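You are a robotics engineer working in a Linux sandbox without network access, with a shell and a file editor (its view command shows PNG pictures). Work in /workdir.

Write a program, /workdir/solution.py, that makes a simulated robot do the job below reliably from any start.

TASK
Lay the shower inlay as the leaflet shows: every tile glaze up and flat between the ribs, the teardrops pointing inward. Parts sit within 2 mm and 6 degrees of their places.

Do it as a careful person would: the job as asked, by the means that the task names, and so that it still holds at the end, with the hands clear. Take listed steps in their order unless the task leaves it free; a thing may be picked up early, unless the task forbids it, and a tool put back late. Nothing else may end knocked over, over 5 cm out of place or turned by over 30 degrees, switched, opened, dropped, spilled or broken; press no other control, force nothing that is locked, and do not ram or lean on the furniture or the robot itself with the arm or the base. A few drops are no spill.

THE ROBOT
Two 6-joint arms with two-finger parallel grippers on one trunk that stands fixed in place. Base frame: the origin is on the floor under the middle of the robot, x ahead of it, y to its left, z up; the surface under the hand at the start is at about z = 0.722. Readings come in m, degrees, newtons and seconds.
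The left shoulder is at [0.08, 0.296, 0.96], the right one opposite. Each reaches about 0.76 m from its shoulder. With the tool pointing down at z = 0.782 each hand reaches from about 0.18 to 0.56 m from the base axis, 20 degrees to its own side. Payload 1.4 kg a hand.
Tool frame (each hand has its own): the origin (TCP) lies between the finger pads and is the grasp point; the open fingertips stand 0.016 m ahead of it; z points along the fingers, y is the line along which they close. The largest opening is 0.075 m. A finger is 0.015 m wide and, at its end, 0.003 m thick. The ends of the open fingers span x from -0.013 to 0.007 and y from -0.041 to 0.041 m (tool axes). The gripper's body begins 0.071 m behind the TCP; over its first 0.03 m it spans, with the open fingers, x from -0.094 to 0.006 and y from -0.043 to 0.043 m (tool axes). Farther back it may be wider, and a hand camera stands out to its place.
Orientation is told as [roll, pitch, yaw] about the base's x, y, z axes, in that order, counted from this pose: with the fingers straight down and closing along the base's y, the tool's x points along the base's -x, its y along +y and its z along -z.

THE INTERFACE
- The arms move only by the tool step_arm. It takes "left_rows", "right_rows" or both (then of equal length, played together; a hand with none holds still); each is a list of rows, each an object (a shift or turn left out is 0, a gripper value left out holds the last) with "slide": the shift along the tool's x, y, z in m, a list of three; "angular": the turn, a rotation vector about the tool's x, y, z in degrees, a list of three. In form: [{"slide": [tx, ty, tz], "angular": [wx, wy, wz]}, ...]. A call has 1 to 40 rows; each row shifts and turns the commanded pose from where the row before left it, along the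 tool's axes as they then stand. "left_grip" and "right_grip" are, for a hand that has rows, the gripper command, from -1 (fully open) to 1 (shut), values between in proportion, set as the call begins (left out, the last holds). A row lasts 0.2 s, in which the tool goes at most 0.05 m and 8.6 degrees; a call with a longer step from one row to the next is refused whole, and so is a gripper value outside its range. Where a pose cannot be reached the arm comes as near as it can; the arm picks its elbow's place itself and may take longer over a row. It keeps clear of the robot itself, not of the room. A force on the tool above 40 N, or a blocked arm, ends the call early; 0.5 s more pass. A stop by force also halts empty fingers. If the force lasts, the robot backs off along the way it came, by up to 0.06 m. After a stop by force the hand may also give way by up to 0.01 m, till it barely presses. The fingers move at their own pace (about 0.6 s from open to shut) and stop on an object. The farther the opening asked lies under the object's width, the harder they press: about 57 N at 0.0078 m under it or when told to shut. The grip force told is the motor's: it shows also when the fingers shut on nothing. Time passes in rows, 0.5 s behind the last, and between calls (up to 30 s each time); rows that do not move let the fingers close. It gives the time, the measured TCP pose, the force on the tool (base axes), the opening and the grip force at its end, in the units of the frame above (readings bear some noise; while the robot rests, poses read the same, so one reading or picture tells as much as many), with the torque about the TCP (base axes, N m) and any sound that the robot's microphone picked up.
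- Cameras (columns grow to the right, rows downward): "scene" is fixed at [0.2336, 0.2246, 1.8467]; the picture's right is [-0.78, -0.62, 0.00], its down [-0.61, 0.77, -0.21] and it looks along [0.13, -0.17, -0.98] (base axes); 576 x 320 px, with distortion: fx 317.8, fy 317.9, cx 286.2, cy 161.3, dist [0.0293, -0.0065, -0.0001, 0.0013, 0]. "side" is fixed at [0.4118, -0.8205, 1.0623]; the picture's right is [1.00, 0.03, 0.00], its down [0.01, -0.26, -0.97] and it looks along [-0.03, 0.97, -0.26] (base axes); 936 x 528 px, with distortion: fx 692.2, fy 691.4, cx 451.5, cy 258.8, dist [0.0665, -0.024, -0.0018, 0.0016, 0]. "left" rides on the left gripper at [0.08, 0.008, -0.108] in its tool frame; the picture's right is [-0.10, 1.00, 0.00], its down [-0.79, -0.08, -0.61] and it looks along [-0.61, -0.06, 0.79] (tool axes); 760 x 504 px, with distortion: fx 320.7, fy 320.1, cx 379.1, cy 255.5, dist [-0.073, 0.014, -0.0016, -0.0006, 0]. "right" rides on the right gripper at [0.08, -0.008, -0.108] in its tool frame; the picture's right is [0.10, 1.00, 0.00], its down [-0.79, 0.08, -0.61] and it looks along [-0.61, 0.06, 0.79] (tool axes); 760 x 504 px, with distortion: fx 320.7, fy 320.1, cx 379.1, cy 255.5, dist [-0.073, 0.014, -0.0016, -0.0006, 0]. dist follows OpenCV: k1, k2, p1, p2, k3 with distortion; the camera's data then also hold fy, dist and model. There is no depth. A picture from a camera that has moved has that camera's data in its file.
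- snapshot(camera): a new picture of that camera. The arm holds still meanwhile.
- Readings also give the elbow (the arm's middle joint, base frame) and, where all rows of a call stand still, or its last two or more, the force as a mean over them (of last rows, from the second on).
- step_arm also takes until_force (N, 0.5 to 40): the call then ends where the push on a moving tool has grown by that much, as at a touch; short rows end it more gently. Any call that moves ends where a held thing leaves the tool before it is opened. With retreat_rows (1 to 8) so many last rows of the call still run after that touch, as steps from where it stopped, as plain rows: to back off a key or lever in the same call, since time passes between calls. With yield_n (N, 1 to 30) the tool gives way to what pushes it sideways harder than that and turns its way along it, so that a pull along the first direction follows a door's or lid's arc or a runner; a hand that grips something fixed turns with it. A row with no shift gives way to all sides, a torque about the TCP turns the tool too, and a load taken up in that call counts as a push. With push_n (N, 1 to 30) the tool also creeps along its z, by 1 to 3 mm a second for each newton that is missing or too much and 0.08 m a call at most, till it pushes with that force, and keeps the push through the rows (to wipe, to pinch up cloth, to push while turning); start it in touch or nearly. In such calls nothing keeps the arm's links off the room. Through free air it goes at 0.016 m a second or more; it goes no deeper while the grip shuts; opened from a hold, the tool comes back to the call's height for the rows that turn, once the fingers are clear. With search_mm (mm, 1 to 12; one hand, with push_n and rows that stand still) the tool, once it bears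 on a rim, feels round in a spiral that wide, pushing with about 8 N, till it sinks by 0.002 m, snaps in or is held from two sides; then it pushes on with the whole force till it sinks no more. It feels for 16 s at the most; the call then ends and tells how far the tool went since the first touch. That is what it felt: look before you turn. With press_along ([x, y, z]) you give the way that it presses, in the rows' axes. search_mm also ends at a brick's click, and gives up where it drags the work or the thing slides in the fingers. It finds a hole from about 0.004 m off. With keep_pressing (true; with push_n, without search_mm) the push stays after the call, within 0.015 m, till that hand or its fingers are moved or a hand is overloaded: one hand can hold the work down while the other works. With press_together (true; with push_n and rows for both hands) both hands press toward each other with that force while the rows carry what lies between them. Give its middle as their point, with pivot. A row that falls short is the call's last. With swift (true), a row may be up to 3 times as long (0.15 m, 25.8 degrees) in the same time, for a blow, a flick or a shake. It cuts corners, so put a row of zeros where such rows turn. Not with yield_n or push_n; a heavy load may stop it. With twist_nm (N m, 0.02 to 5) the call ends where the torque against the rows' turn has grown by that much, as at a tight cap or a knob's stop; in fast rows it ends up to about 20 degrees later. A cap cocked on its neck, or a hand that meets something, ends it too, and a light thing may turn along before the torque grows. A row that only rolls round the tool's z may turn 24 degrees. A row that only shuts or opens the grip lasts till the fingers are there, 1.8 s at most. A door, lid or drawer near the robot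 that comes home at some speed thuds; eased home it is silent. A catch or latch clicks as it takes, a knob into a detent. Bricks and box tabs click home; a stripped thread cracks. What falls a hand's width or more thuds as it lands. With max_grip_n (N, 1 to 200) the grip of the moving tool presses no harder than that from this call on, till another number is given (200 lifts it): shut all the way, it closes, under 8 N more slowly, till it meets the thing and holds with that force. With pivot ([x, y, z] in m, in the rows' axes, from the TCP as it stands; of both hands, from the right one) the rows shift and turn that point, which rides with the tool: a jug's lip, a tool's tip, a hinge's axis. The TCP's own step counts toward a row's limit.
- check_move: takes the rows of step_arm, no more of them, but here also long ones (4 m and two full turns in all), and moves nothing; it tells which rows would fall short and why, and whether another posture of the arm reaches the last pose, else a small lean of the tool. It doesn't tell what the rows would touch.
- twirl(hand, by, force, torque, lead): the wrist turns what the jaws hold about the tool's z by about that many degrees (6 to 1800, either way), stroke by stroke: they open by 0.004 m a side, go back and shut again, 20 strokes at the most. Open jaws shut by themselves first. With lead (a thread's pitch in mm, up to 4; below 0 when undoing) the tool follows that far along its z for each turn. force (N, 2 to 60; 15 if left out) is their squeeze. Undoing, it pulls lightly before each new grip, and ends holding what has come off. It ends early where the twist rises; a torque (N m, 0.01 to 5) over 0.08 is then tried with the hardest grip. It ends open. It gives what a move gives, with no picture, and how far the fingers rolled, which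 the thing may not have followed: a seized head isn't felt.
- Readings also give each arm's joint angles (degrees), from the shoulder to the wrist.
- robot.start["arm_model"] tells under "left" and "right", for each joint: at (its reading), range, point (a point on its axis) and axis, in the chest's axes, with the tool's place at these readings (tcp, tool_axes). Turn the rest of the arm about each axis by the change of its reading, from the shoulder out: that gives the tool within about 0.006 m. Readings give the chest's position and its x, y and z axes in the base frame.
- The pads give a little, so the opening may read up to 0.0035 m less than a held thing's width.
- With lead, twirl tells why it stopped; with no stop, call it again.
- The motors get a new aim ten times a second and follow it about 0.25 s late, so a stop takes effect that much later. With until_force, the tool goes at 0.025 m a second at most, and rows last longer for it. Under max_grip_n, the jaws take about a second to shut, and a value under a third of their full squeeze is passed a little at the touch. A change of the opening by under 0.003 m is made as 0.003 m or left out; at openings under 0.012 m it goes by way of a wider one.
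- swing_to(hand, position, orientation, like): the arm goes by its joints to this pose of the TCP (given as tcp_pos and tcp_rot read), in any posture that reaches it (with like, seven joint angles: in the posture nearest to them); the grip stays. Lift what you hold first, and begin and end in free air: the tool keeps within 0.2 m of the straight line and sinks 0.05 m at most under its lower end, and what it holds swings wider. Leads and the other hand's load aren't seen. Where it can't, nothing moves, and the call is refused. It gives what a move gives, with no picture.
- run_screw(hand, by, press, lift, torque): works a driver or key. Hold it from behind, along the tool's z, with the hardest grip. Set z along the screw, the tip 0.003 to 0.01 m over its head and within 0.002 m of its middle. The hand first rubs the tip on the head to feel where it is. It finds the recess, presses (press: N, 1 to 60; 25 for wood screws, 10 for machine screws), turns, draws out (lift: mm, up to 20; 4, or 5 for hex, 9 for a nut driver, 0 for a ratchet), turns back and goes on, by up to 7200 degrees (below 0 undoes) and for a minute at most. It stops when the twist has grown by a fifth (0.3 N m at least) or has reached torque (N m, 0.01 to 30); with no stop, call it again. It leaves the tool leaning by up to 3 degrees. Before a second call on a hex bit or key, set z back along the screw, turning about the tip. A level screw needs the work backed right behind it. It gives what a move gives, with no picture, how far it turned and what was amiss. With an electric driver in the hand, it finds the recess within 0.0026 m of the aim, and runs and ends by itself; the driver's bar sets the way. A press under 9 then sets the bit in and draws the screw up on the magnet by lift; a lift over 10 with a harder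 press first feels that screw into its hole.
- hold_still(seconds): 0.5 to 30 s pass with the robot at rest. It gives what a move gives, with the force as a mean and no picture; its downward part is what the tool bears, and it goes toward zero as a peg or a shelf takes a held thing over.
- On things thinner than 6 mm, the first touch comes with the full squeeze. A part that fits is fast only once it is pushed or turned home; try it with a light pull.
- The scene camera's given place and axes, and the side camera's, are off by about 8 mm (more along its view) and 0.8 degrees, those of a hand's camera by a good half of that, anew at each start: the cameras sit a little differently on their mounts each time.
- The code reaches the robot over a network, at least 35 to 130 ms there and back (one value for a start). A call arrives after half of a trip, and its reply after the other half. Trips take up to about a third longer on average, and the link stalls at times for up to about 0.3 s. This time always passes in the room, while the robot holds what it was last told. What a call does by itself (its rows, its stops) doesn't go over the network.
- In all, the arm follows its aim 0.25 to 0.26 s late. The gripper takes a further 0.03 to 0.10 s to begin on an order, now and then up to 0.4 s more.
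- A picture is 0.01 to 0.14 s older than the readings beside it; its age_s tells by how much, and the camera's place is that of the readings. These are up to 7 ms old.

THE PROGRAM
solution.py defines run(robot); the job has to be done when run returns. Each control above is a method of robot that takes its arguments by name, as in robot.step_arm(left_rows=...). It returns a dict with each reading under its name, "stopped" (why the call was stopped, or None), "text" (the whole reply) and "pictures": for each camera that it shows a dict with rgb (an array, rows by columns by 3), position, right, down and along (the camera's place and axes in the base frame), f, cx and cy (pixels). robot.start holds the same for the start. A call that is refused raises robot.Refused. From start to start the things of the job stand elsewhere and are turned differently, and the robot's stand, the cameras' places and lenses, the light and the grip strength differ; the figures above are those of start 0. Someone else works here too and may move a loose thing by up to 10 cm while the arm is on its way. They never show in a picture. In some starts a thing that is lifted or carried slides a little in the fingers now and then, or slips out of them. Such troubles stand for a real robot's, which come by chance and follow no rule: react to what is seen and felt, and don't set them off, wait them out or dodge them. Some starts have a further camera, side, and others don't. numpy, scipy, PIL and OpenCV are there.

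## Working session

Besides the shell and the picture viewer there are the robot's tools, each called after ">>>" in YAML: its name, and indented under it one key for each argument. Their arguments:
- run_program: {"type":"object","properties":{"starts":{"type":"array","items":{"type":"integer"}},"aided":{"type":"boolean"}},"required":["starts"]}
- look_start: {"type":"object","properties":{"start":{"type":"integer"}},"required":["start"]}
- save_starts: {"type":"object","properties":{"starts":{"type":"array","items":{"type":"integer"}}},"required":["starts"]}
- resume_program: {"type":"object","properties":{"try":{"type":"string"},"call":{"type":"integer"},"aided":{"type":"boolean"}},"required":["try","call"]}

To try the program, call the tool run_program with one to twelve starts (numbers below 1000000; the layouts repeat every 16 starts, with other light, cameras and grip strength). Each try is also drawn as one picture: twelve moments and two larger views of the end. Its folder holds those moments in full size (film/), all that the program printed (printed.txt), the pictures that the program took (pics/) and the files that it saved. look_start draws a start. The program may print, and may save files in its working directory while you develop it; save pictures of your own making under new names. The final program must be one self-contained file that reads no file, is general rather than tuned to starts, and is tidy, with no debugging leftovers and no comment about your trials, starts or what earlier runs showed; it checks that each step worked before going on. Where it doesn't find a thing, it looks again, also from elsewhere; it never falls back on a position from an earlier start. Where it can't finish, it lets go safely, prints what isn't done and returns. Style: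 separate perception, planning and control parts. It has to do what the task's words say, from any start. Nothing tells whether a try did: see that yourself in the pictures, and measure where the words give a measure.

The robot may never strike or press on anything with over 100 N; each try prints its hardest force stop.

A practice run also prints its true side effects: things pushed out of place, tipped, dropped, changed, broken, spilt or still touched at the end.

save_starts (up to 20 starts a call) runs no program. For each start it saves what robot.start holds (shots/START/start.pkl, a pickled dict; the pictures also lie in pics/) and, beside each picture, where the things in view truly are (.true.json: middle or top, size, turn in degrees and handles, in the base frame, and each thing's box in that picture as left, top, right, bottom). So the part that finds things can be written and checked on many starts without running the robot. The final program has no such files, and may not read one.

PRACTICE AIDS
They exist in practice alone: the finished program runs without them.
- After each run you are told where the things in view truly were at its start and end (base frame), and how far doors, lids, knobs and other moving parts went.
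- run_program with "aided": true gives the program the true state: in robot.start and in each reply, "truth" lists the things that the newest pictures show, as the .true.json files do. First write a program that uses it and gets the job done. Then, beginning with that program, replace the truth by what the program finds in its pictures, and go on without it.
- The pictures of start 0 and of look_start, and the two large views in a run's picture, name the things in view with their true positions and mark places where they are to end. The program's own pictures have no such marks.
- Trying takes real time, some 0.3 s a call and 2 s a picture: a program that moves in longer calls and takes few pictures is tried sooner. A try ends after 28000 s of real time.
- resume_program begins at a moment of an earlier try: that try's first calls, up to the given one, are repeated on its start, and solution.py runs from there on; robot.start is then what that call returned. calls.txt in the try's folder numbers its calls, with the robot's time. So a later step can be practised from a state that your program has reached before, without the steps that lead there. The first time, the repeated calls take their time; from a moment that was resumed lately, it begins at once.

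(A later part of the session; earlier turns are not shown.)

```bash
cd /workdir && wc -l src/*.py && ls runs | tail -20 && cat src/00_head.py src/10_geometry.py
```

```text
    63 src/00_head.py
   112 src/10_geometry.py
   164 src/20_models.py
   330 src/30_vision.py
   220 src/40_detect.py
   180 src/42_strays.py
   291 src/45_world.py
   168 src/50_kinematics.py
   100 src/60_paths.py
   413 src/65_plans.py
   107 src/70_hand.py
   152 src/80_skills.py
   181 src/90_job.py
  2481 total
012_start8
013_start6
014_start6
015_start6
016_start13
016_start6
016_start8
017_start0
017_start1
017_start11
017_start3
017_start6
017_start9
018_start9
019_start12
019_start2
019_start3
019_start4
019_start7
019_start9
"""Lay the shower inlay: two strips, twelve octagons and six dots into a ribbed tray.

Perception fits solid models of the fingers, the tray and the tiles to the edges in the
hand cameras' pictures. Planning picks the arm, the grasp and the way. Control steers the
fingertips by what the camera sees, and the job checks every step in a new picture.

Lengths are in metres and angles in radians. A hand's frame has its origin between the
fingertips, x away from its camera, y along the closing line and z up along the fingers.
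"""
import itertools
from collections import Counter
from contextlib import suppress

import cv2
import numpy as np
from scipy.optimize import linear_sum_assignment
from scipy.spatial import ConvexHull
from scipy.spatial.transform import Rotation

MM = 1e-3
DEG = np.pi / 180

TABLE = 0.722
BOARD = 12.4 * MM
FLOOR = TABLE + BOARD
PITCH = 57 * MM
RIDGE = 4.15 * MM
RIM = 9.45 * MM
INNER = np.array([101.8, 113.2]) * MM
OUTER = np.array([105.8, 117.6]) * MM
CHANNEL = 94.1 * MM

SIZES = {
    "octagon": np.array([54.0, 54.0, 10.0]) * MM,
    "dot": np.array([20.8, 20.8, 10.0]) * MM,
    "strip": np.array([225.0, 14.2, 16.0]) * MM,
}
SHAPES = {"green": "strip", "red": "octagon", "white": "octagon", "blue": "octagon",
          "black": "dot", "yellow": "dot"}
# How far down a tile's side its glaze stands out from the body.
GLAZE_BAND = {"green": 1.7 * MM, "red": 1.55 * MM, "white": 0.2 * MM, "blue": 1.7 * MM,
              "black": 1.9 * MM, "yellow": 0.6 * MM}
SYMMETRY = {"octagon": 8, "dot": 4, "strip": 2}
COLOURS = {
    "wood": (165, 140, 100), "board": (150, 145, 135), "rib": (165, 80, 40),
    "brass": (140, 110, 30), "biscuit": (125, 105, 88), "border": (45, 45, 45),
    "bare": (190, 168, 148), "band": (60, 105, 80),
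    "green": (60, 110, 80), "red": (170, 62, 48), "white": (205, 200, 185),
    "blue": (42, 72, 125), "black": (45, 43, 40), "yellow": (205, 160, 45),
}
MATERIALS = list(COLOURS)

# The outline of one finger as the hand's camera sees it, with the pad at y = 0.
FINGER = np.array([[49.45, 1.76, 45.7], [13.14, -0.34, 5.1], [0.28, 0.19, 0.0],
                   [-1.21, 2.65, 0.7], [-1.37, 7.55, 28.85], [-1.52, 22.82, 65.6],
                   [-3.37, 24.27, 74.1]]) * MM
WIDEST = 75 * MM


class Trouble(Exception):
    """A step did not work; the job looks again and tries anew."""


# ======================================================================================
# Geometry
# ======================================================================================

def pose(rotation=np.eye(3), position=(0, 0, 0)):
    rotation, position = np.asarray(rotation), np.asarray(position)
    frame = np.zeros(np.broadcast_shapes(rotation.shape[:-2], position.shape[:-1]) + (4, 4))
    frame[..., :3, :3], frame[..., :3, 3], frame[..., 3, 3] = rotation, position, 1
    return frame


def shift(x=0.0, y=0.0, z=0.0):
    return pose(position=(x, y, z))


def invert(frame):
    return np.linalg.inv(frame)


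def apply(frame, points):
    return np.asarray(points) @ frame[:3, :3].T + frame[:3, 3]


def attitude(yaw, lean=0.0, roll=0.0):
    """Lean swings the fingertips away from the camera, roll swings them sideways."""
    angles = np.stack(np.broadcast_arrays(yaw, roll, np.negative(lean)), -1)
    turns = Rotation.from_euler("ZXY", angles.reshape(-1, 3)).as_matrix()
    return turns.reshape(angles.shape + (3,))


def angles_of(frame):
    yaw, roll, pitch = Rotation.from_matrix(frame[:3, :3]).as_euler("ZXY")
    return np.array([yaw, -pitch, roll])


def flat(x, y, z, yaw):
    return pose(attitude(yaw), (x, y, z))


def tilt_of(frame):
    return np.arccos(np.clip(frame[2, 2], -1, 1))


def wrap(angle, period=2 * np.pi):
    return (angle + period / 2) % period - period / 2


def displace(frame, twist):
    """Turn a frame about its own origin and shift it, both in the outer axes."""
    turn = Rotation.from_rotvec(twist[:3]).as_matrix()
    return pose(turn @ frame[:3, :3], frame[:3, 3] + twist[3:6])


def twist_between(start, end):
    turn = Rotation.from_matrix(end[:3, :3] @ start[:3, :3].T).as_rotvec()
    return np.r_[turn, end[:3, 3] - start[:3, 3]]


def norm(vectors):
    return np.linalg.norm(vectors, axis=-1)


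def unit(vectors):
    return vectors / np.maximum(norm(vectors), 1e-12)[..., None]


def rectangle(x0, x1, y0, y1):
    return np.array([[x0, y0], [x1, y0], [x1, y1], [x0, y1]])


def octagon(flats):
    angle = (np.arange(8) + 0.5) * 45 * DEG
    return np.c_[np.cos(angle), np.sin(angle)] * flats / 2 / np.cos(22.5 * DEG)


def prism(polygon, bottom, top):
    return np.array([[x, y, z] for z in (bottom, top) for x, y in polygon])


def carry_outline(frame, outline):
    return outline @ frame[:2, :2].T + frame[:2, 3]


def outward_normals(outline):
    normals = unit(np.roll(outline, -1, axis=0) - outline) @ [[0, -1], [1, 0]]
    return normals * np.sign(normals[0] @ (outline[0] - outline.mean(0)))


def depth_inside(outline, points):
    """How far points lie inside an outline; outside it the figure is below zero."""
    normals = outward_normals(outline)
    return ((outline * normals).sum(1) - points @ normals.T).min(-1)


def gap_between(one, other):
    """How far apart two outlines are, roughly; below zero they overlap."""
    gaps = []
    for first, second in ((one, other), (other, one)):
        normals = outward_normals(first)
        gaps.append(((second @ normals.T).min(0) - (first * normals).sum(1)).max())
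    return max(gaps)


def raised(where, height):
    return shift(z=height) @ where


def about(point, change):
    """The change of pose, made about this point instead of the origin."""
    return shift(*point) @ change @ shift(*np.negative(point))
```

```bash
cd /workdir && cat src/20_models.py src/30_vision.py
```

```text
# ======================================================================================
# Perception: models of the things
# ======================================================================================

class Solid:
    """A convex piece of one material."""

    def __init__(self, corners, material, tracked=True):
        self.corners = np.asarray(corners, float)
        self.material = MATERIALS.index(material)
        hull = ConvexHull(self.corners)
        alike = np.abs(hull.equations[:, None] - hull.equations).max(-1) < 1e-6
        first, face = np.unique(alike.argmax(1), return_inverse=True)
        self.planes = hull.equations[first]
        self.edges = [(*self.corners[np.delete(triangle, k)],
                       self.planes[face[i], :3], self.planes[face[j], :3])
                      for i, triangle in enumerate(hull.simplices)
                      for k, j in enumerate(hull.neighbors[i]) if tracked and face[i] < face[j]]


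class Model:
    """Solids in one frame, with points spread along their edges."""

    SPACING = 1.25 * MM

    def __init__(self, solids):
        self.solids = solids
        rows = []
        for index, solid in enumerate(solids):
            for start, end, left, right in solid.edges:
                length = norm(end - start)
                count = int(length / self.SPACING)
                for k in range(count if length > 3 * MM else 0):
                    part = (k + 0.5) / count
                    rows.append([*(start + part * (end - start)), *(end - start) / length,
                                 *left, *right, min(part, 1 - part) * length,
                                 k - count // 2, index, len(rows) - k])
        rows = np.array(rows)
        self.points, self.tangents, self.left, self.right = np.split(rows[:, :12], 4, axis=1)
        self.to_corner = rows[:, 12]
        self.rank, self.solid, self.edge = rows[:, 13:].astype(int).T


def tile_outline(shape, inset=0.0):
    x, y, _ = SIZES[shape] / 2 - inset
    return octagon(2 * x) if shape == "octagon" else rectangle(-x, x, -y, y)


def side_points(shape, count, inset=0.0):
    """So many points along each side of a tile's outline, side by side."""
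    corners = tile_outline(shape, inset)
    part = (np.arange(count)[:, None] + 0.5) / count
    return corners[:, None] + part * (np.roll(corners, 1, axis=0) - corners)[:, None]


def face_grid(shape, step, margin=0.0):
    """Points over a tile's face and a margin round it, and how far inside the outline each lies."""
    x, y, _ = SIZES[shape] / 2 + margin
    points = np.mgrid[-x:x:step, -y:y:step].reshape(2, -1).T
    inside = depth_inside(tile_outline(shape), points)
    return points[inside > -margin], inside[inside > -margin]


def tile_model(kind):
    """The origin is the middle of the underside; a teardrop points along x."""
    shape = SHAPES[kind]
    top = SIZES[shape][2]
    seam = top - GLAZE_BAND[kind]
    return Model([Solid(prism(tile_outline(shape), 0, seam), "biscuit", False),
                  Solid(prism(tile_outline(shape, 0.35 * MM), seam, top), kind)])


def fallen_strip_model():
    """A strip that lies on its side, with its glaze toward y."""
    length, height, width = SIZES["strip"]
    seam = width / 2 - GLAZE_BAND["green"]
    return Model([Solid(prism(rectangle(-length / 2, length / 2, *span), 0, height), material)
                  for span, material in (((-width / 2, seam), "bare"), ((seam, width / 2), "band"))])


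def rib(start, end):
    along = unit(np.subtract(end, start))
    side = np.array([-along[1], along[0]]) * 0.885 * MM
    section = [(-1, 0), (1, 0), (-1, 2.6 * MM), (1, 2.6 * MM), (0, RIDGE)]
    return Solid([[*(point + k * side), z] for point in (start, end) for k, z in section], "rib")


def tray_border():
    """The outlines of the rim's four bars and of the fixed triangles along it."""
    (u, v), (wide, long), leg = INNER, OUTER, 12.8 * MM
    bars, triangles = [], []
    for s in (-1, 1):
        bars += [rectangle(s * u, s * wide, -long, long), rectangle(-u, u, s * v, s * long)]
        a, b = s * (np.array([1.5, 2]) * PITCH - 1.5 * MM)
        triangles += [[(a, y - leg), (a, y + leg), (a - s * leg, y)] for y in (-PITCH, 0, PITCH)]
        triangles += [[(x - leg, b), (x + leg, b), (x, b - s * leg)] for x in (-PITCH / 2, PITCH / 2)]
        triangles += [[(a, t * b), (a, t * (b - s * leg)), (a - s * leg, t * b)] for t in (-1, 1)]
    return bars, list(np.array(triangles))


def tray_model():
    """The origin is the middle of the pockets' floor; y runs along the long side."""
    solids, seen = [], set()
    cell = octagon(PITCH)
    for i, j, k in itertools.product((-1, 0, 1), (-1.5, -0.5, 0.5, 1.5), range(8)):
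        start, end = cell[[k - 1, k]] + np.array([i, j]) * PITCH
        u, v = np.round((start + end) / 2 / PITCH, 2)
        if (u, v) not in seen and abs(u) < 1.5 and abs(v) < 2:
            seen.add((u, v))
            solids.append(rib(start, end))
    solids += [rib(np.array([u, -2]) * PITCH, np.array([u, 2]) * PITCH) for u in (-1.5, 1.5)]
    for bar in BARS:
        crest = np.clip(bar, -INNER - [2 * MM, 1], INNER + [2 * MM, 1])
        solids.append(Solid(prism(crest, 0.6 * MM, RIM), "brass"))
        if (crest != bar).any():
            solids.append(Solid(prism(crest + np.sign(bar) * [2 * MM, 0], 0, RIM), "brass", False))
    solids += [Solid(prism(triangle, 0, RIM), "border", False) for triangle in TRIANGLES]
    return Model(solids + [Solid(prism(TRAY_OUTLINE, -BOARD, 0), "board", False)])


BARS, TRIANGLES = tray_border()
TRAY_OUTLINE = rectangle(-1, 1, -1, 1) * OUTER
TILE_MODELS = {kind: tile_model(kind) for kind in SHAPES}
FALLEN_STRIP = fallen_strip_model()
TRAY_MODEL = tray_model()


class Body:
    """A model at a pose. The spread (turn, shift) says how far a fit may move it."""

    def __init__(self, model, where, spread=None):
        self.model, self.pose, self.spread = model, where, spread
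        self.in_hand = False
        self.score, self.seen = 0.0, 0


class Tile(Body):
    def __init__(self, kind, where, spread=None, fallen=False):
        super().__init__(FALLEN_STRIP if fallen else TILE_MODELS[kind], where, spread)
        self.kind, self.shape, self.fallen = kind, SHAPES[kind], fallen
        self.length, self.width, self.height = SIZES[self.shape][[0, 2, 1] if fallen else [0, 1, 2]]
        self.range = np.inf

    def twin(self, where=None, spread=None):
        return Tile(self.kind, self.pose if where is None else where, spread, self.fallen)

    def on_table(self):
        return self.pose[2, 3] < TABLE + 0.8 * MM

    def top(self):
        return apply(self.pose, prism(tile_outline(self.shape), 0, self.height))[:, 2].max()

    def middle(self):
        return apply(self.pose, (0, 0, self.height / 2))

    def footprint(self):
        return carry_outline(self.pose, tile_outline(self.shape))


def spread(tilt, yaw, across, height):
    """Standard deviations, given in degrees and millimetres."""
    return np.array([tilt * DEG, tilt * DEG, yaw * DEG, across * MM, across * MM, height * MM])


# ======================================================================================
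# Perception: pictures and edge fits
# ======================================================================================

OPPONENT = np.array([[0.2, 0.2, 0.2], [0.7, -0.7, 0.0], [0.3, 0.3, -0.6]], np.float32)
TONES = np.array(list(COLOURS.values())) @ OPPONENT.T
GLAZES = [MATERIALS.index(kind) for kind in SHAPES]


def camera_pose(picture):
    u, _, vt = np.linalg.svd(np.c_[picture["right"], picture["down"], picture["along"]])
    return pose(u @ vt, picture["position"])


def pick_pixels(image, pixels):
    pixels = pixels.astype(np.float32)
    return cv2.remap(image, pixels, None, cv2.INTER_CUBIC, borderMode=cv2.BORDER_REPLICATE)


def tints(rgb):
    """Logarithms of red over green, of blue over green and of green."""
    red, green, blue = np.moveaxis(np.log(np.maximum(rgb, 0, dtype=np.float32) + 8), -1, 0)
    return np.stack([red - green, blue - green, green], -1)


def wood_tint(rgb):
    samples, tint = tints(rgb), tints(np.array(COLOURS["wood"]))
    for width in (0.15, 0.12, 0.1, 0.08):
        near = samples[norm(samples[:, :2] - tint[:2]) < width]
        tint = np.median(near, axis=0) if len(near) > 200 else tint
    return tint


def finger_outlines(opening):
    return [(FINGER + [0, opening / 2, 0]) * [1, side, 1] for side in (-1, 1)]


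class View:
    """A hand camera's picture, with the hand's pose and how uncertain that pose is."""

    def __init__(self, picture, hand, covariance, mount, opening):
        self.rgb = np.asarray(picture["rgb"])
        self.tones = cv2.GaussianBlur(self.rgb.astype(np.float32) @ OPPONENT.T, (0, 0), 0.6)
        self.focal = np.array([picture["f"], picture.get("fy", picture["f"])])
        self.centre = np.array([picture["cx"], picture["cy"]])
        self.distortion = list(picture.get("dist", [0] * 4))[:4]
        self.hand, self.covariance = hand, covariance
        self.mount, self.opening = mount, opening
        self.free = self._beside_gripper()
        self.wood = wood_tint(self.rgb[::6, ::6][self.free[::6, ::6]])
        self.sure = self.on_tray = False
        self.surprise, self.bodies = 0.0, []

    def camera(self):
        return self.hand @ self.mount

    def project(self, points):
        """Pixels of points given in the camera's frame."""
        k1, k2, p1, p2 = self.distortion
        depth = np.maximum(points[..., 2], 1e-3)
        x, y = np.clip(points[..., 0] / depth, -2, 2), np.clip(points[..., 1] / depth, -2, 2)
        r = x * x + y * y
        gain = 1 + r * (k1 + r * k2) + 2 * (p1 * y + p2 * x)
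        return np.stack([x * gain + p2 * r, y * gain + p1 * r], -1) * self.focal + self.centre

    def pixels_of(self, points):
        return self.project(apply(invert(self.camera()), points))

    def is_free(self, pixels):
        last = np.array(self.free.shape[::-1]) - 1
        index = np.clip(np.round(pixels).astype(int), 0, last)
        return self.free[index[..., 1], index[..., 0]]

    def tints_at(self, points):
        """The tints, less the wood's, at a list of points, and which of these points show."""
        pixels = self.pixels_of(points)
        return tints(pick_pixels(self.rgb, pixels[:, None])[:, 0]) - self.wood, self.is_free(pixels)

    def _beside_gripper(self):
        covered = np.zeros(self.rgb.shape[:2], np.uint8)
        covered[[0, -1]] = covered[:, [0, -1]] = 1
        half = max(self.opening / 2 + 25 * MM, 50 * MM)
        body = np.array([[-4 * MM, -half, 70 * MM], [-4 * MM, half, 70 * MM],
                         [60 * MM, half, 110 * MM], [60 * MM, -half, 110 * MM]])
        for outline in finger_outlines(self.opening) + [body]:
            if outline is not body:
                outline = np.r_[outline, outline[[-1, 0]] + [50 * MM, 0, 35 * MM]]
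            pixels = self.project(apply(invert(self.mount), outline))
            cv2.fillPoly(covered, [np.round(pixels).astype(np.int32)], 1)
        return cv2.dilate(covered, cv2.getStructuringElement(cv2.MORPH_ELLIPSE, (7, 7))) == 0


def first_hits(solids, directions):
    """For rays (x, y, 1) from the camera: the index of the nearest solid, or -1, and its depth."""
    order = np.argsort(directions[:, 0])
    rays = np.c_[directions[order], np.ones(len(order))]
    across = rays[:, 0].copy()
    depth, hit = np.full(len(rays), np.inf), np.full(len(rays), -1)
    for number, (solid, frame) in enumerate(solids):
        corners = apply(frame, solid.corners)
        if corners[:, 2].max() < 0.01:
            continue
        outline = corners[:, :2] / np.maximum(corners[:, 2:], 1e-3)
        low, high = outline.min(0), outline.max(0)
        first, last = np.searchsorted(across, (low[0], high[0]))
        down = rays[first:last, 1]
        near = first + np.flatnonzero((down >= low[1]) & (down <= high[1]))
        if not len(near):
            continue
        normals = solid.planes[:, :3] @ frame[:3, :3].T
        slope = normals @ rays[near].T + 1e-12
        reach = (normals @ frame[:3, 3] - solid.planes[:, 3])[:, None] / slope
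        enter = np.where(slope < 0, reach, 0).max(0)
        closer = (enter < np.where(slope > 0, reach, np.inf).min(0)) & (enter < depth[near])
        depth[near[closer]], hit[near[closer]] = enter[closer], number
    hit[order], depth[order] = hit.copy(), depth.copy()
    return hit, depth


def solids_of(bodies, camera):
    frames = [invert(camera) @ body.pose for body in bodies]
    return [(solid, frame) for body, frame in zip(bodies, frames) for solid in body.model.solids]


def materials_of(solids, hit):
    return np.array([solid.material for solid, _ in solids] + [MATERIALS.index("wood")])[hit]


class Edges:
    """The points at which the fitted bodies should show an edge in a view."""

    STEP = 3.0
    PROBES = np.array([-1.6, -0.3, 0.5, 2.0])

    def __init__(self, view, fitted, others):
        bodies = list(fitted) + list(others)
        solids = solids_of(bodies, view.camera())
        first = np.cumsum([0] + [len(body.model.solids) for body in bodies])
        rows = np.concatenate([self._outline(view, body.model, solids[first[k]][1], k, first[k])
                               for k, body in enumerate(fitted)])
        probes = rows[:, 6:8] + self.PROBES[:, None, None] * rows[:, 8:10] / view.focal[0]
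        hit = first_hits(solids, probes.reshape(-1, 2))[0].reshape(4, -1)
        material = materials_of(solids, hit)
        rimmed = np.isin(material[1], GLAZES) & (hit[2] == hit[1] - 1)
        clean = ((hit[1] == rows[:, 11]) & (material[0] == material[1])
                 & (material[1] != material[2]) & ((material[2] == material[3]) | rimmed))
        rows = rows[clean]
        self.points, self.tangents, self.outward = rows[:, :3], rows[:, 3:6], rows[:, 8:10]
        self.owner, _, self.edge = rows[:, 10:].astype(int).T
        self.inside, self.outside = material[1::2, clean]

    def _outline(self, view, model, frame, owner, first):
        sight = invert(frame)[:3, 3] - model.points
        rim = np.flatnonzero((sight * model.left).sum(1) * (sight * model.right).sum(1) < 0)
        points = apply(frame, model.points[rim])
        tangents = model.tangents[rim] @ frame[:3, :3].T
        pixels = view.project(points)
        scale = norm(view.project(points + tangents * MM) - pixels) / MM + 1e-9
        stride = np.clip(np.round(self.STEP / scale / model.SPACING), 1, 99)
        keep = ((points[:, 2] > 0.02) & view.is_free(pixels) & (model.rank[rim] % stride == 0)
                & (model.to_corner[rim] * scale > 1.8))
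        rim, points, tangents = rim[keep], points[keep], tangents[keep]
        normal = np.cross(points, tangents)
        bulge = (model.left[rim] + model.right[rim]) @ frame[:3, :3].T
        outward = unit(normal[:, :2]) * np.sign((normal * bulge).sum(1))[:, None]
        return np.c_[points, tangents, points[:, :2] / points[:, 2:], outward,
                     np.full(len(rim), owner), first + model.solid[rim], model.edge[rim]]

    def place(self, frames, vectors, shifted=True):
        """Carry each point or direction by the frame of the body that it belongs to."""
        own = np.array(frames)[self.owner]
        return np.einsum("nij,nj->ni", own[:, :3, :3], vectors) + own[:, :3, 3] * shifted


def search_edges(view, pixels, normals, contrast, reach):
    """How far along each normal a step of the given colour contrast lies, and how clear it is."""
    steps = np.arange(-reach - 1.5, reach + 1.51, 0.5)
    line = pixels[:, None] + steps[:, None] * normals[:, None]
    along = (normals @ [[0, 1], [-1, 0]])[:, None]
    profile = sum(pick_pixels(view.tones, line + k * along) for k in (-1, 0, 1)) / 3
    level = np.einsum("ntc,nc->nt", profile, unit(contrast))
    fall = level[:, :-4] - level[:, 4:]
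    before, here, after = fall[:, :-2], fall[:, 1:-1], fall[:, 2:]
    steps = steps[3:-3]
    merit = here * (here >= before) * (here >= after) * np.exp(-0.5 * (steps / reach) ** 2)
    best = np.arange(len(pixels)), merit.argmax(1)
    bend = np.minimum(before[best] - 2 * here[best] + after[best], -1e-6)
    offset = steps[best[1]] + np.clip(0.25 * (before[best] - after[best]) / bend, -0.5, 0.5)
    clarity = np.clip((here[best] / np.maximum(norm(contrast), 30) - 0.08) / 0.22, 0, 1)
    return offset, clarity * (merit.max(1) > 0)


def match_edges(view, edges, pixels, normals, reach):
    """Search for a model's edges. A glaze may shine, and what lies beside it may be in shadow."""
    inside, outside = TONES[edges.inside], TONES[edges.outside]
    glazed, on_wood = np.isin(edges.inside, GLAZES), edges.outside == MATERIALS.index("wood")
    within, beyond = pick_pixels(view.tones, pixels + np.multiply.outer((-reach - 1.5, reach + 1.5), normals))
    inside[glazed] = within[glazed]
    outside[glazed & on_wood] *= np.clip(beyond[:, :1] / outside[:, :1], 0.2, 1.4)[glazed & on_wood]
    offset, clarity = search_edges(view, pixels, normals, inside - outside, reach)
    near = np.flatnonzero(glazed & ~on_wood)
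    if len(near):
        shadow, depth = search_edges(view, pixels[near], normals[near], (inside - outside / 4)[near], reach)
        better = (depth > clarity[near] + 0.3) | (depth > 0.7) & (np.abs(shadow) < np.abs(offset[near]) - 0.5)
        offset[near[better]], clarity[near[better]] = shadow[better], depth[better]
    return pixels + offset[:, None] * normals, clarity


def pixel_gradient(view, points, normals):
    base = view.project(points)
    return np.stack([((view.project(points + 1e-6 * axis) - base) * normals).sum(1) * 1e6
                     for axis in np.eye(3)], 1)


def fit(view, bodies, others=(), reaches=(6, 4, 2.5, 2), hold_camera=False):
    """Move the hand and the bodies, each within its spread, till their edges meet the picture's.

    The unknowns are the hand's twist and, for each body, its twist and an offset in pixels
    that takes up the blur. Sets each body's score: the share of its edges that was found, in
    which a short edge counts as much as a long one.
    """
    count = 6 + 7 * len(bodies)
    prior = np.zeros((count, count))
    prior[:6, :6] = np.eye(6) * 1e14 if hold_camera else np.linalg.inv(view.covariance)
    for k, body in enumerate(bodies):
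        deviation = np.r_[np.full(6, 1e-7) if body.spread is None else body.spread, 0.2]
        block = slice(6 + 7 * k, 13 + 7 * k)
        axes = np.eye(7)
        axes[:3, :3] = axes[3:6, 3:6] = (view.hand if body.in_hand else body.pose)[:3, :3]
        prior[block, block] = axes @ np.diag(deviation ** -2.0) @ axes.T
        body.score, body.seen = 0.0, 0
    hand_before, poses_before = view.hand, [body.pose for body in bodies]
    free = np.array([not body.in_hand for body in bodies])
    state, edges = np.zeros(count), None
    for turn, reach in enumerate(reaches):
        if turn % 2 == 0:
            edges = Edges(view, bodies, others)
        if len(edges.owner) < 4:
            return
        frames = [invert(view.camera()) @ body.pose for body in bodies]
        if turn % 2 == 0:
            local = edges.place(invert(frames), edges.points)
            tangents = edges.tangents
        points = edges.place(frames, local)
        pixels = view.project(points)
        normals = unit(view.project(points + 1e-5 * tangents) - pixels) @ [[0, 1], [-1, 0]]
        normals *= np.sign((normals * edges.outward).sum(1))[:, None]
        found, clarity = match_edges(view, edges, pixels, normals, reach)
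        for step in range(4):
            camera = view.camera()
            world = edges.place([body.pose for body in bodies], local)
            points = apply(invert(camera), world)
            miss = ((found - view.project(points)) * normals).sum(1) - state[12::7][edges.owner]
            weight = clarity / (1 + (miss / max(0.5, 0.5 * reach * 0.6 ** step)) ** 2)
            slope = pixel_gradient(view, points, normals) @ camera[:3, :3].T
            origins = np.array([body.pose[:3, 3] for body in bodies])[edges.owner]
            by_hand = -np.c_[np.cross(world - view.hand[:3, 3], slope), slope]
            by_body = np.c_[np.cross(world - origins, slope), slope, np.ones(len(miss))]
            jacobian = np.c_[by_hand * free[edges.owner, None], by_body]
            normal, pull = prior.copy(), -prior @ state
            for k in np.unique(edges.owner):
                own = edges.owner == k
                index = np.r_[:6, 6 + 7 * k:13 + 7 * k]
                weighted = jacobian[own].T * weight[own]
                normal[np.ix_(index, index)] += weighted @ jacobian[own]
                pull[index] += weighted @ miss[own]
            state += np.linalg.solve(normal, pull)
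            view.hand = displace(hand_before, state[:6])
            for k, body in enumerate(bodies):
                body.pose = displace(poses_before[k], state[6 + 7 * k:])
                if body.in_hand:
                    body.pose = view.hand @ invert(hand_before) @ body.pose
    if not hold_camera:
        view.covariance = np.linalg.inv(normal)[:6, :6]
    for k, body in enumerate(bodies):
        own = edges.owner == k
        share = np.minimum(6 / np.bincount(edges.edge[own])[edges.edge[own]], 1)
        body.seen = own.sum()
        body.score = (clarity * (np.abs(miss) < 1))[own] @ share / max(share.sum(), 1)


def finger_points(opening):
    """Points along both fingers' outlines, and the outlines' directions there."""
    points, tangents = [], []
    for side, outline in zip((-1, 1), finger_outlines(opening)):
        for start, end, count in zip(outline, outline[1:], (18, 5, 2, 10, 14)):
            part = np.arange(1, count + 1)[:, None] / (count + 1)
            points.append(start + part * (end - start))
            tangents.append(np.tile(side * (end - start), (count, 1)))
    return np.concatenate(points), unit(np.concatenate(tangents))


def find_mount(views):
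    """The camera's pose on the hand, from the fingers' outlines at several openings."""
    def outline(view, frame):
        points, tangents = finger_points(view.opening)
        seen = apply(frame, points)
        pixels = view.project(seen)
        along = view.project(apply(frame, points + 1e-5 * tangents)) - pixels
        return seen, pixels, unit(along) @ [[0, -1], [1, 0]]

    nominal = invert(views[0].mount)
    lateral, depth = np.arange(-14, 14.1, 1) * MM, np.arange(-32, 32.1, 2) * MM
    grid = np.array(list(itertools.product(lateral, lateral, depth)))
    merit = 0
    for view in views:
        seen, _, normals = outline(view, nominal)
        light = cv2.GaussianBlur(np.minimum(view.tones[..., 0], 70), (0, 0), 1.5)
        pixels = view.project(seen[::2] + grid[:, None]).astype(np.float32)
        for axis, gradient in enumerate(np.gradient(light)[::-1]):
            merit = merit + cv2.remap(gradient, pixels, None, cv2.INTER_LINEAR) @ normals[::2, axis]
    state = np.r_[0, 0, 0, grid[merit.argmax()]]
    prior = np.diag(np.r_[[0.5 * DEG] * 3, [8 * MM] * 3] ** -2.0)
    for reach in (4, 3, 3, 2, 2, 2):
        frame = displace(nominal, state)
        normal, pull, hits = prior.copy(), -prior @ state, []
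        for view in views:
            seen, pixels, normals = outline(view, frame)
            darker = np.tile([-40.0, 0, 0], (len(seen), 1))
            miss, clarity = search_edges(view, pixels, normals, darker, reach)
            slope = pixel_gradient(view, seen, normals)
            jacobian = np.c_[np.cross(seen - frame[:3, 3], slope), slope]
            weighted = jacobian.T * 4 * clarity / (1 + (2 * miss / reach) ** 2)
            normal += weighted @ jacobian
            pull += weighted @ miss
            hits.append(clarity * (np.abs(miss) < 0.8))
        state += np.linalg.solve(normal, pull)
    return invert(displace(nominal, state)), np.mean(hits)
```

```bash
cd /workdir && cat src/40_detect.py src/42_strays.py
```

```text
# ======================================================================================
# Perception: finding things
# ======================================================================================

class TopView:
    """A view redrawn as seen from above on a level plane; rows run along x, columns along y."""

    def __init__(self, view, height, step, radius=0.42):
        camera = view.camera()
        above = camera[2, 3] - height
        radius = min(radius, 2.6 * above)
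        self.height, self.step, self.corner = height, step, camera[:2, 3] - radius
        line = np.arange(0, 2 * radius, step, dtype=np.float32) - np.float32(radius)
        x, y = np.meshgrid(line, line, indexing="ij")
        sight = np.stack([x, y, np.full_like(x, -above)], -1) @ camera[:3, :3].astype(np.float32)
        pixels = view.project(sight)
        self.valid = view.is_free(pixels) & (sight[..., 2] > 0.02) & (np.hypot(x, y) < radius)
        self.rgb = pick_pixels(cv2.GaussianBlur(view.rgb, (0, 0), 0.8), pixels).astype(np.float32)
        self.tints = tints(self.rgb) - view.wood

    def point(self, cell):
        return self.corner + np.asarray(cell) * self.step

    def cell(self, point):
        return (np.asarray(point)[..., :2] - self.corner) / self.step


def disc(diameter):
    return cv2.getStructuringElement(cv2.MORPH_ELLIPSE, (diameter, diameter))


def tray_stencil(yaw, scale, step):
    half, fine = int(0.17 / step), 4
    image = np.zeros(((2 * half + 1) * fine,) * 2, np.float32)
    for solid in TRAY_MODEL.solids:
        if solid.edges:
            cells = (solid.corners @ attitude(yaw).T)[:, 1::-1] * scale / step + half + 0.5
            cv2.fillConvexPoly(image, cv2.convexHull((cells * fine).astype(np.int32)), 1.0)
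    image = cv2.resize(image, None, fx=1 / fine, fy=1 / fine, interpolation=cv2.INTER_AREA)
    image = cv2.GaussianBlur(image, (0, 0), 1.0)
    return unit((image - image.mean()).ravel()).reshape(image.shape)


def guess_trays(view):
    """Likely poses of the tray, from the thin coloured lines of its ribs and rim."""
    top = TopView(view, FLOOR + RIDGE, MM)
    tones = top.rgb @ OPPONENT.T
    lines = cv2.morphologyEx(norm(tones[..., 1:]), cv2.MORPH_TOPHAT, disc(11))
    lines = np.minimum(lines, 30) * cv2.erode(top.valid.astype(np.uint8), disc(7))
    lines = cv2.resize(lines, None, fx=0.5, fy=0.5, interpolation=cv2.INTER_AREA)
    margin = int(0.17 / (2 * MM))
    lines = np.pad(cv2.GaussianBlur(lines, (0, 0), 1.0), margin)
    eye, guesses = view.camera()[:3, 3], []
    for yaw, scale in itertools.product(np.arange(-90, 90, 4.5) * DEG, (0.94, 1, 1.06)):
        match = cv2.matchTemplate(lines, tray_stencil(yaw, scale, 2 * MM), cv2.TM_CCORR)
        cell = np.array(np.unravel_index(match.argmax(), match.shape))
        middle = eye + (np.r_[top.point(2 * cell + 0.5), FLOOR] - eye) / scale
        guesses.append((match.max(), flat(*middle, yaw)))
    return [where for _, where in sorted(guesses, key=lambda guess: -guess[0])[:4]]


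def peaks(merit, floor, apart):
    best = (merit > floor) & (merit == cv2.dilate(merit, np.ones((apart, apart))))
    cells = np.argwhere(best)
    return cells[np.argsort(-merit[best])][:14]


def guess_tiles(top):
    """Shapes and rough poses of patches that have a tile's size and lie on bare wood."""
    tint = top.tints
    unlike = np.clip((norm(tint[..., :2]) - 0.08) / 0.1, 0, 1)
    unlike = np.maximum(unlike, np.clip((-tint[..., 2] - 0.7) / 0.3, 0, 1)) * top.valid

    def share(image, kernel):
        kernel = kernel.astype(np.float32) / kernel.sum()
        seen = cv2.filter2D(top.valid.astype(np.float32), -1, kernel, borderType=0)
        total = cv2.filter2D(image.astype(np.float32), -1, kernel, borderType=0)
        return total / np.maximum(seen, 1e-3), seen

    guesses = []
    for shape, bright in (("octagon", 0), ("dot", 1)):
        size = SIZES[shape][0]
        line = np.arange(-int(0.9 * size / top.step) - 3, int(0.9 * size / top.step) + 4) * top.step
        radius = np.hypot(*np.meshgrid(line, line))
        ring = (radius > 0.55 * size + 4 * MM) & (radius < 0.55 * size + 12 * MM)
        inside, seen = share(unlike, radius < 0.5 * size)
        merit = (inside - share(unlike, ring)[0]) * (seen > 0.7)
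        guesses += [(shape, top.point(cell), None) for cell in peaks(merit, 0.42, 13)]
    green = ((tint[..., 0] < -0.3) & (tint[..., 1] < 0.1 - 0.25 * tint[..., 0]) & top.valid)
    count, labels, stats, _ = cv2.connectedComponentsWithStats(green.astype(np.uint8))
    for label in np.flatnonzero(stats[:, cv2.CC_STAT_AREA] * top.step ** 2 > 600 * MM ** 2):
        points = top.point(np.argwhere(labels == label))
        axes = np.linalg.svd(points - points.mean(0), full_matrices=False)[2]
        low, high = np.percentile(points @ axes.T, (0.3, 99.7), axis=0)
        length, width = high - low
        if width < 24 * MM and 55 * MM < length < 250 * MM:
            guesses.append(("strip", (low + high) / 2 @ axes, np.arctan2(axes[0, 1], axes[0, 0])))
    return guesses


def face_tints(view, tile, points):
    """The tints at points of a tile's glaze, and which of these points show."""
    return view.tints_at(apply(tile.pose, np.c_[points, np.full(len(points), tile.height)]))


def circle(radius, count=48):
    angle = np.linspace(0, 2 * np.pi, count, endpoint=False)
    return radius * np.c_[np.cos(angle), np.sin(angle)]


def glaze_kind(view, tile):
    """Which glaze a tile has, by its tint beside the wood's; glare only makes it paler."""
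    points = circle(5 * MM if tile.shape == "dot" else 0.41 * tile.width) * [tile.length / tile.width, 1]
    tint, shows = face_tints(view, tile, points)
    if shows.mean() < (0.15 if tile.shape == "strip" else 0.4):
        return None
    redder, bluer, lighter = np.median(tint[shows], axis=0)
    if tile.shape == "strip":
        return "green" if redder < -0.15 and bluer < 0.18 else None
    if tile.shape == "dot":
        if bluer < -0.1 and lighter > -0.4:
            return "yellow"
        return "black" if -0.35 < redder < 0.05 and 0.08 < bluer < 0.55 and lighter < 0.1 else None
    if redder > 0.05:
        return "red"
    if bluer > 0.5 or drop_heading(view, tile) is not None:
        return "blue"
    return "white" if lighter > 0 and bluer > 0.1 and shows.mean() > 0.6 else None


def drop_heading(view, tile):
    """The turn from a blue tile's x to its teardrop's tip, or None where that is unclear."""
    points = np.concatenate([circle(radius) for radius in np.arange(4, 23, 2) * MM])
    tint, shows = face_tints(view, tile, points)
    if shows.mean() < 0.6:
        return None
    turns, matches = np.arange(8) * 45 * DEG, []
    for turn in turns:
        x, y = (points[shows] @ attitude(turn)[:2, :2]).T / MM
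        drop = (np.hypot(x + 8.5, y) < 12) | ((x > -4) & (np.abs(y) < 0.445 * (21 - x)))
        matches.append(np.corrcoef(drop, -tint[shows, 1])[0, 1])
    second, best = np.sort(matches)[-2:]
    return turns[np.argmax(matches)] if best > max(0.7, second + 0.1) else None


def outline_yaw(view, tile):
    """The turn about the vertical at which the glaze's outline meets the strongest edges."""
    rim = side_points(tile.shape, 7, 0.4 * MM).reshape(-1, 2)
    turns = np.arange(12) / 12 * 2 * np.pi / SYMMETRY[tile.shape]
    merits = []
    for turn in turns:
        frame = tile.pose @ flat(0, 0, tile.height, turn)
        sides = [view.pixels_of(apply(frame, np.c_[rim + side * unit(rim), 0 * rim[:, 0]]))
                 for side in (-1.2 * MM, 1.2 * MM)]
        inner, outer = pick_pixels(view.tones, np.array(sides))
        merits.append((norm(inner - outer) * view.is_free(sides[1])).sum())
    return turns[np.argmax(merits)]


def lies_on_wood(view, tile):
    """Whether enough of the tile shows, with bare wood on every side that shows."""
    rim, least = side_points(tile.shape, 10), {"dot": 0.8, "octagon": 0.5, "strip": 0.15}[tile.shape]
    if face_tints(view, tile, rim.reshape(-1, 2))[1].mean() < least:
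        return False
    bare = []
    for side in rim:
        around = prism(side + 13 * MM * unit(side.mean(0)), 0, tile.height)
        tint, shows = view.tints_at(apply(tile.pose, around))
        like = (norm(tint[:, :2]) < 0.16).reshape(2, -1).any(0)[shows.reshape(2, -1).all(0)]
        bare.append(like.mean() if len(like) > 2 else 1.0)
    return min(bare[1::2]) > 0.3 if tile.shape == "strip" else np.mean(bare) > 0.4


def slide_to_end(view, tile):
    """How far along its length a strip has to slide to meet its ends, or None if neither shows."""
    half, beyond = round(tile.length / 2 / MM), 7
    line = np.arange(-3 * half, 3 * half + 1) * MM
    tint, shows = face_tints(view, tile, np.c_[line, 0 * line])
    glazed = np.clip((-tint[:, 0] - 0.2) / 0.05, -1, 1) * shows
    window = np.pad(np.ones(2 * half + 1), beyond, constant_values=-1)
    best = np.argmax(np.correlate(glazed, window, "valid"))
    covered = glazed[best:best + len(window)] * window
    ends = covered[:2 * beyond].mean(), covered[-2 * beyond:].mean()
    return line[best + beyond + half] if max(ends) > 0.55 and min(ends) > -0.1 else None


def find_tiles(view, tray):
    """The tiles that lie on the table in this view."""
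    top = TopView(view, TABLE + 10 * MM, 2 * MM)
    eye, tiles = view.camera()[:3, 3], []
    for shape, point, yaw in guess_tiles(top):
        height = SIZES[shape][2]
        seen_at = 0.8 * height if yaw is None else height
        point = point + (eye[:2] - point) * (seen_at - 10 * MM) / (eye[2] - TABLE - 10 * MM)
        where = flat(*point, TABLE, yaw or 0.0)
        if (np.abs(invert(tray.pose) @ where)[:2, 3] < OUTER + 4 * MM).all():
            continue
        sample = {"strip": "green", "octagon": "white", "dot": "black"}[shape]
        tile = Tile(sample, where, spread(0.3, 10, 4, 0.3))
        fit(view, [tile], reaches=(5, 3), hold_camera=True)
        slide, turn = (0, outline_yaw(view, tile)) if yaw is None else (slide_to_end(view, tile), 0.0)
        if slide is None:
            continue
        tile.pose = tile.pose @ flat(slide, 0, 0, turn)
        fit(view, [tile], reaches=(3, 2), hold_camera=True)
        least = 0.72 if shape == "dot" else 0.86
        if tile.score < least or tile.seen < 10 or not lies_on_wood(view, tile):
            continue
        tile.kind = glaze_kind(view, tile)
        turn = drop_heading(view, tile) if tile.kind == "blue" else 0.0
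        if tile.kind and turn is not None:
            tile.model, tile.pose = TILE_MODELS[tile.kind], tile.pose @ flat(0, 0, 0, turn)
            tiles.append(tile)
    kept = []
    for tile in sorted(tiles, key=lambda tile: (tile.shape == "dot", -tile.score)):
        if all(gap_between(tile.footprint(), other.footprint()) > -5 * MM for other in kept):
            kept.append(tile)
    return kept


# ======================================================================================
# Perception: tiles that lie on other things
# ======================================================================================

def surface(bodies, points):
    """The height of the uppermost thing at each point of the table."""
    far = 100.0
    above = pose(np.diag([1.0, -1, -1]), (0, 0, far))
    depth = first_hits(solids_of(bodies, above), points[:, :2] * [1, -1] / (far - TABLE))[1]
    return np.maximum(far - depth, TABLE)


def lay_on(tile, bodies):
    """The pose in which a tile, let down where it is, comes to rest on these bodies."""
    underside = np.r_[face_grid(tile.shape, 0.9 * MM)[0], side_points(tile.shape, 50).reshape(-1, 2)]
    centre, along = tile.pose[:2, 3], tile.pose[:3, 0]
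    where = flat(*centre, TABLE, np.arctan2(along[1], along[0]))
    for _ in range(2):
        points = carry_outline(where, underside)
        points = np.c_[points - centre, surface(bodies, points)]
        planes = ConvexHull(np.r_[points, [[0, 0, 0]]]).equations
        planes = planes[planes[:, 2] > 0.5]
        heights = -planes[:, 3] / planes[:, 2]
        up = planes[heights.argmin(), :3]
        side = unit(np.cross(up, along))
        where = pose(np.c_[np.cross(side, up), side, up], (*centre, heights.min()))
    return where


def misfits(view, guesses, bodies):
    """How badly each guess at a tile, and last no tile at all, explains the colours round its edge.

    Each guess splits the picture by what should show where; the right one leaves the parts most
    even. The figures are zero if the tile is out of view.
    """
    first, camera = guesses[0], view.camera()
    spots, inside = face_grid(first.shape, (0.5 if first.shape == "dot" else 0.7) * MM, 5 * MM)
    spots = spots[inside < 5 * MM]
    points = apply(first.pose, np.c_[spots, np.full(len(spots), first.height)])
    tint, shows = view.tints_at(points)
    if shows.mean() < 0.25:
        return np.zeros(len(guesses) + 1)
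    tint, rays = tint[shows], apply(invert(camera), points[shows])
    rays, solids = rays[:, :2] / rays[:, 2:], solids_of(bodies, camera)
    hit, depth = first_hits(solids, rays)
    behind, splits = materials_of(solids, hit), []
    for guess in guesses:
        own = solids_of([guess], camera)
        hit, near = first_hits(own, rays)
        splits.append(np.where(near < depth, np.where(hit == 1, -1, materials_of(own, hit)), behind))

    def unevenness(part):
        scatter = (np.abs(part - np.median(part, axis=0)).sum(0) + 1) / (len(part) + 5)
        return len(part) * np.log(scatter + [0.02, 0.02, 0.05]).sum()

    return np.array([sum(unevenness(tint[split == label]) for label in np.unique(split))
                     for split in splits + [behind]]) / len(spots)


class Seating:
    """Gathers from pictures whether a tile sits in its place, has just missed it or is not there."""

    def __init__(self, kind, place, bodies):
        outline = tile_outline(SHAPES[kind])
        lever = norm(outline - np.roll(outline, 1, axis=0)).max() / 2

        def near(miss, shifts):
            changes = [shift(*way) for way in circle(miss, shifts)]
            changes += [flat(0, 0, 0, s * miss / lever) for s in (-1, 1)]
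            return [Tile(kind, place @ change) for change in changes]

        self.place = place
        self.seated = [Tile(kind, place)] + near(0.5 * MM, 4)
        self.missed = [tile.twin(lay_on(tile, self._round(bodies)))
                       for tile in near(1.15 * MM, 0) + near(2.2 * MM, 8) + near(4.5 * MM, 8)]
        self.misfits, self.scores, self.headings = 0.0, [], []

    def _round(self, bodies):
        return [body for body in bodies if norm((body.pose - self.place)[:2, 3]) > 8 * MM]

    def weigh(self, view):
        bodies = self._round(view.bodies)
        self.misfits += misfits(view, self.seated + self.missed, bodies) * view.on_tray
        tile = self.likeliest().twin(spread=spread(0.2, 0.8, 0.45, 0.2))
        fit(view, [tile], bodies, reaches=(2.5, 2), hold_camera=True)
        if view.on_tray and tile.seen >= 12:
            self.scores.append(tile.score)
            self.headings.append(drop_heading(view, tile) if tile.kind == "blue" else None)

    def lead(self):
        """By how much a seated tile explains the pictures better than one that missed."""
        return self.misfits[len(self.seated):-1].min() - self.misfits[:len(self.seated)].min()

    def likeliest(self):
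        if self.lead() > -0.12:
            return self.seated[0]
        return self.missed[self.misfits[len(self.seated):-1].argmin()]

    def is_there(self):
        return max(self.scores, default=0) > 0.5 and self.misfits[-1] > self.misfits[:-1].min() + 0.2

    def is_plain(self):
        return self.is_there() and self.lead() > 0.15 and not self.wrong_turn()

    def wrong_turn(self):
        """By how much a teardrop points astray."""
        return Counter(turn for turn in self.headings + [0.0] if turn is not None).most_common(1)[0][0]


def unexpected(view, top, materials):
    """For each cell: how much better its colour suits these materials than what should be there."""
    camera, palette = view.camera(), tints(np.array(list(COLOURS.values())))
    palette -= palette[MATERIALS.index("wood")]
    cells = np.argwhere(top.valid)
    rays = apply(invert(camera), np.c_[top.point(cells), np.full(len(cells), top.height)])
    solids, tint = solids_of(view.bodies, camera), top.tints[top.valid]
    known = materials_of(solids, first_hits(solids, rays[:, :2] / rays[:, 2:])[0])
    for material in np.flatnonzero(np.bincount(known) > 400):
        palette[material] = np.median(tint[known == material], axis=0)
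    distances = norm((tint[:, None] - palette) * [1, 1, 0.4])
    nearest = distances[:, [MATERIALS.index(material) for material in materials]].min(1)
    evidence = np.zeros(top.valid.shape, np.float32)
    evidence[top.valid] = np.clip((distances[np.arange(len(known)), known] - nearest) / 0.12, -1, 1)
    return evidence


def guess_strays(view, top, kind, fallen):
    """Rough poses, on the top view's plane, of patches that have a tile's size and colour."""
    shape = SHAPES[kind]
    evidence = unexpected(view, top, ["bare", "band"] if fallen else [kind])
    reach = int(SIZES[shape][0] / 2 / top.step) + 6
    cells = np.mgrid[-reach:reach + 1, -reach:reach + 1].transpose(1, 2, 0) * top.step
    yaws, merits = np.arange(60 if shape == "strip" else 1) * 3 * DEG, []
    for yaw in yaws:
        inside = depth_inside(tile_outline(shape), cells @ attitude(yaw)[:2, :2])
        face, ring = inside > 0, (inside < -3 * MM) & (inside > -9 * MM)
        merits.append(cv2.filter2D(evidence, -1, face / face.sum(), borderType=0)
                      - cv2.filter2D(np.maximum(evidence, 0), -1, ring / ring.sum(), borderType=0) / 2)
    merit, best = np.max(merits, axis=0), np.argmax(merits, axis=0)
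    return [flat(*top.point(cell), top.height, yaws[best[tuple(cell)]])
            for cell in peaks(merit, 0.12, 15)[:3 if shape == "strip" else 6]]


def settle(view, tile):
    """Let a tile down on the things under it while its top keeps its place in the picture."""
    eye, top = view.camera()[:3, 3], apply(tile.pose, (0, 0, tile.height))
    for _ in range(2):
        tile.pose = lay_on(tile, view.bodies)
        now = apply(tile.pose, (0, 0, tile.height))
        tile.pose = shift(*(eye + (top - eye) * (eye - now)[2] / (eye - top)[2] - now)) @ tile.pose


def fit_stray(view, tile):
    """Fit a tile that lies on other things, from a rough pose; gives how much it explains."""
    for reaches, deviation in (((7, 5, 4, 3), spread(2, 5, 4, 0.5)), ((4, 3, 2, 2), spread(2, 3, 2, 0.7))):
        settle(view, tile)
        tile.spread = deviation
        if tile.shape != "strip":
            tile.pose = tile.pose @ flat(0, 0, 0, outline_yaw(view, tile))
        fit(view, [tile], view.bodies, reaches=reaches, hold_camera=True)
    return np.diff(misfits(view, [tile], view.bodies))[0]


def find_stray(view, kind):
    """A tile of this kind that lies on the tray, on other tiles or on its side, or None."""
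    top, found = TopView(view, FLOOR + 16 * MM, 2 * MM, radius=0.3), []
    strip = SHAPES[kind] == "strip"
    for fallen in (False, True)[:1 + strip]:
        for where, turn in itertools.product(guess_strays(view, top, kind, fallen), (0, np.pi)[:1 + fallen]):
            tile = Tile(kind, where, fallen=fallen)
            tile.pose = where @ flat(0, 0, -tile.height, turn)
            gain = fit_stray(view, tile)
            heading = drop_heading(view, tile) if kind == "blue" else 0.0
            if (tile.score > (0.8 if strip else 0.72) and gain > 0.15 and share_in_view(view, tile) > 0.7
                    and heading is not None and (glaze_kind(view, tile) == kind) != fallen):
                tile.pose = tile.pose @ flat(0, 0, 0, heading)
                found.append((gain + tile.score, tile))
    return max(found, key=lambda pair: pair[0], default=(0, None))[1]
```

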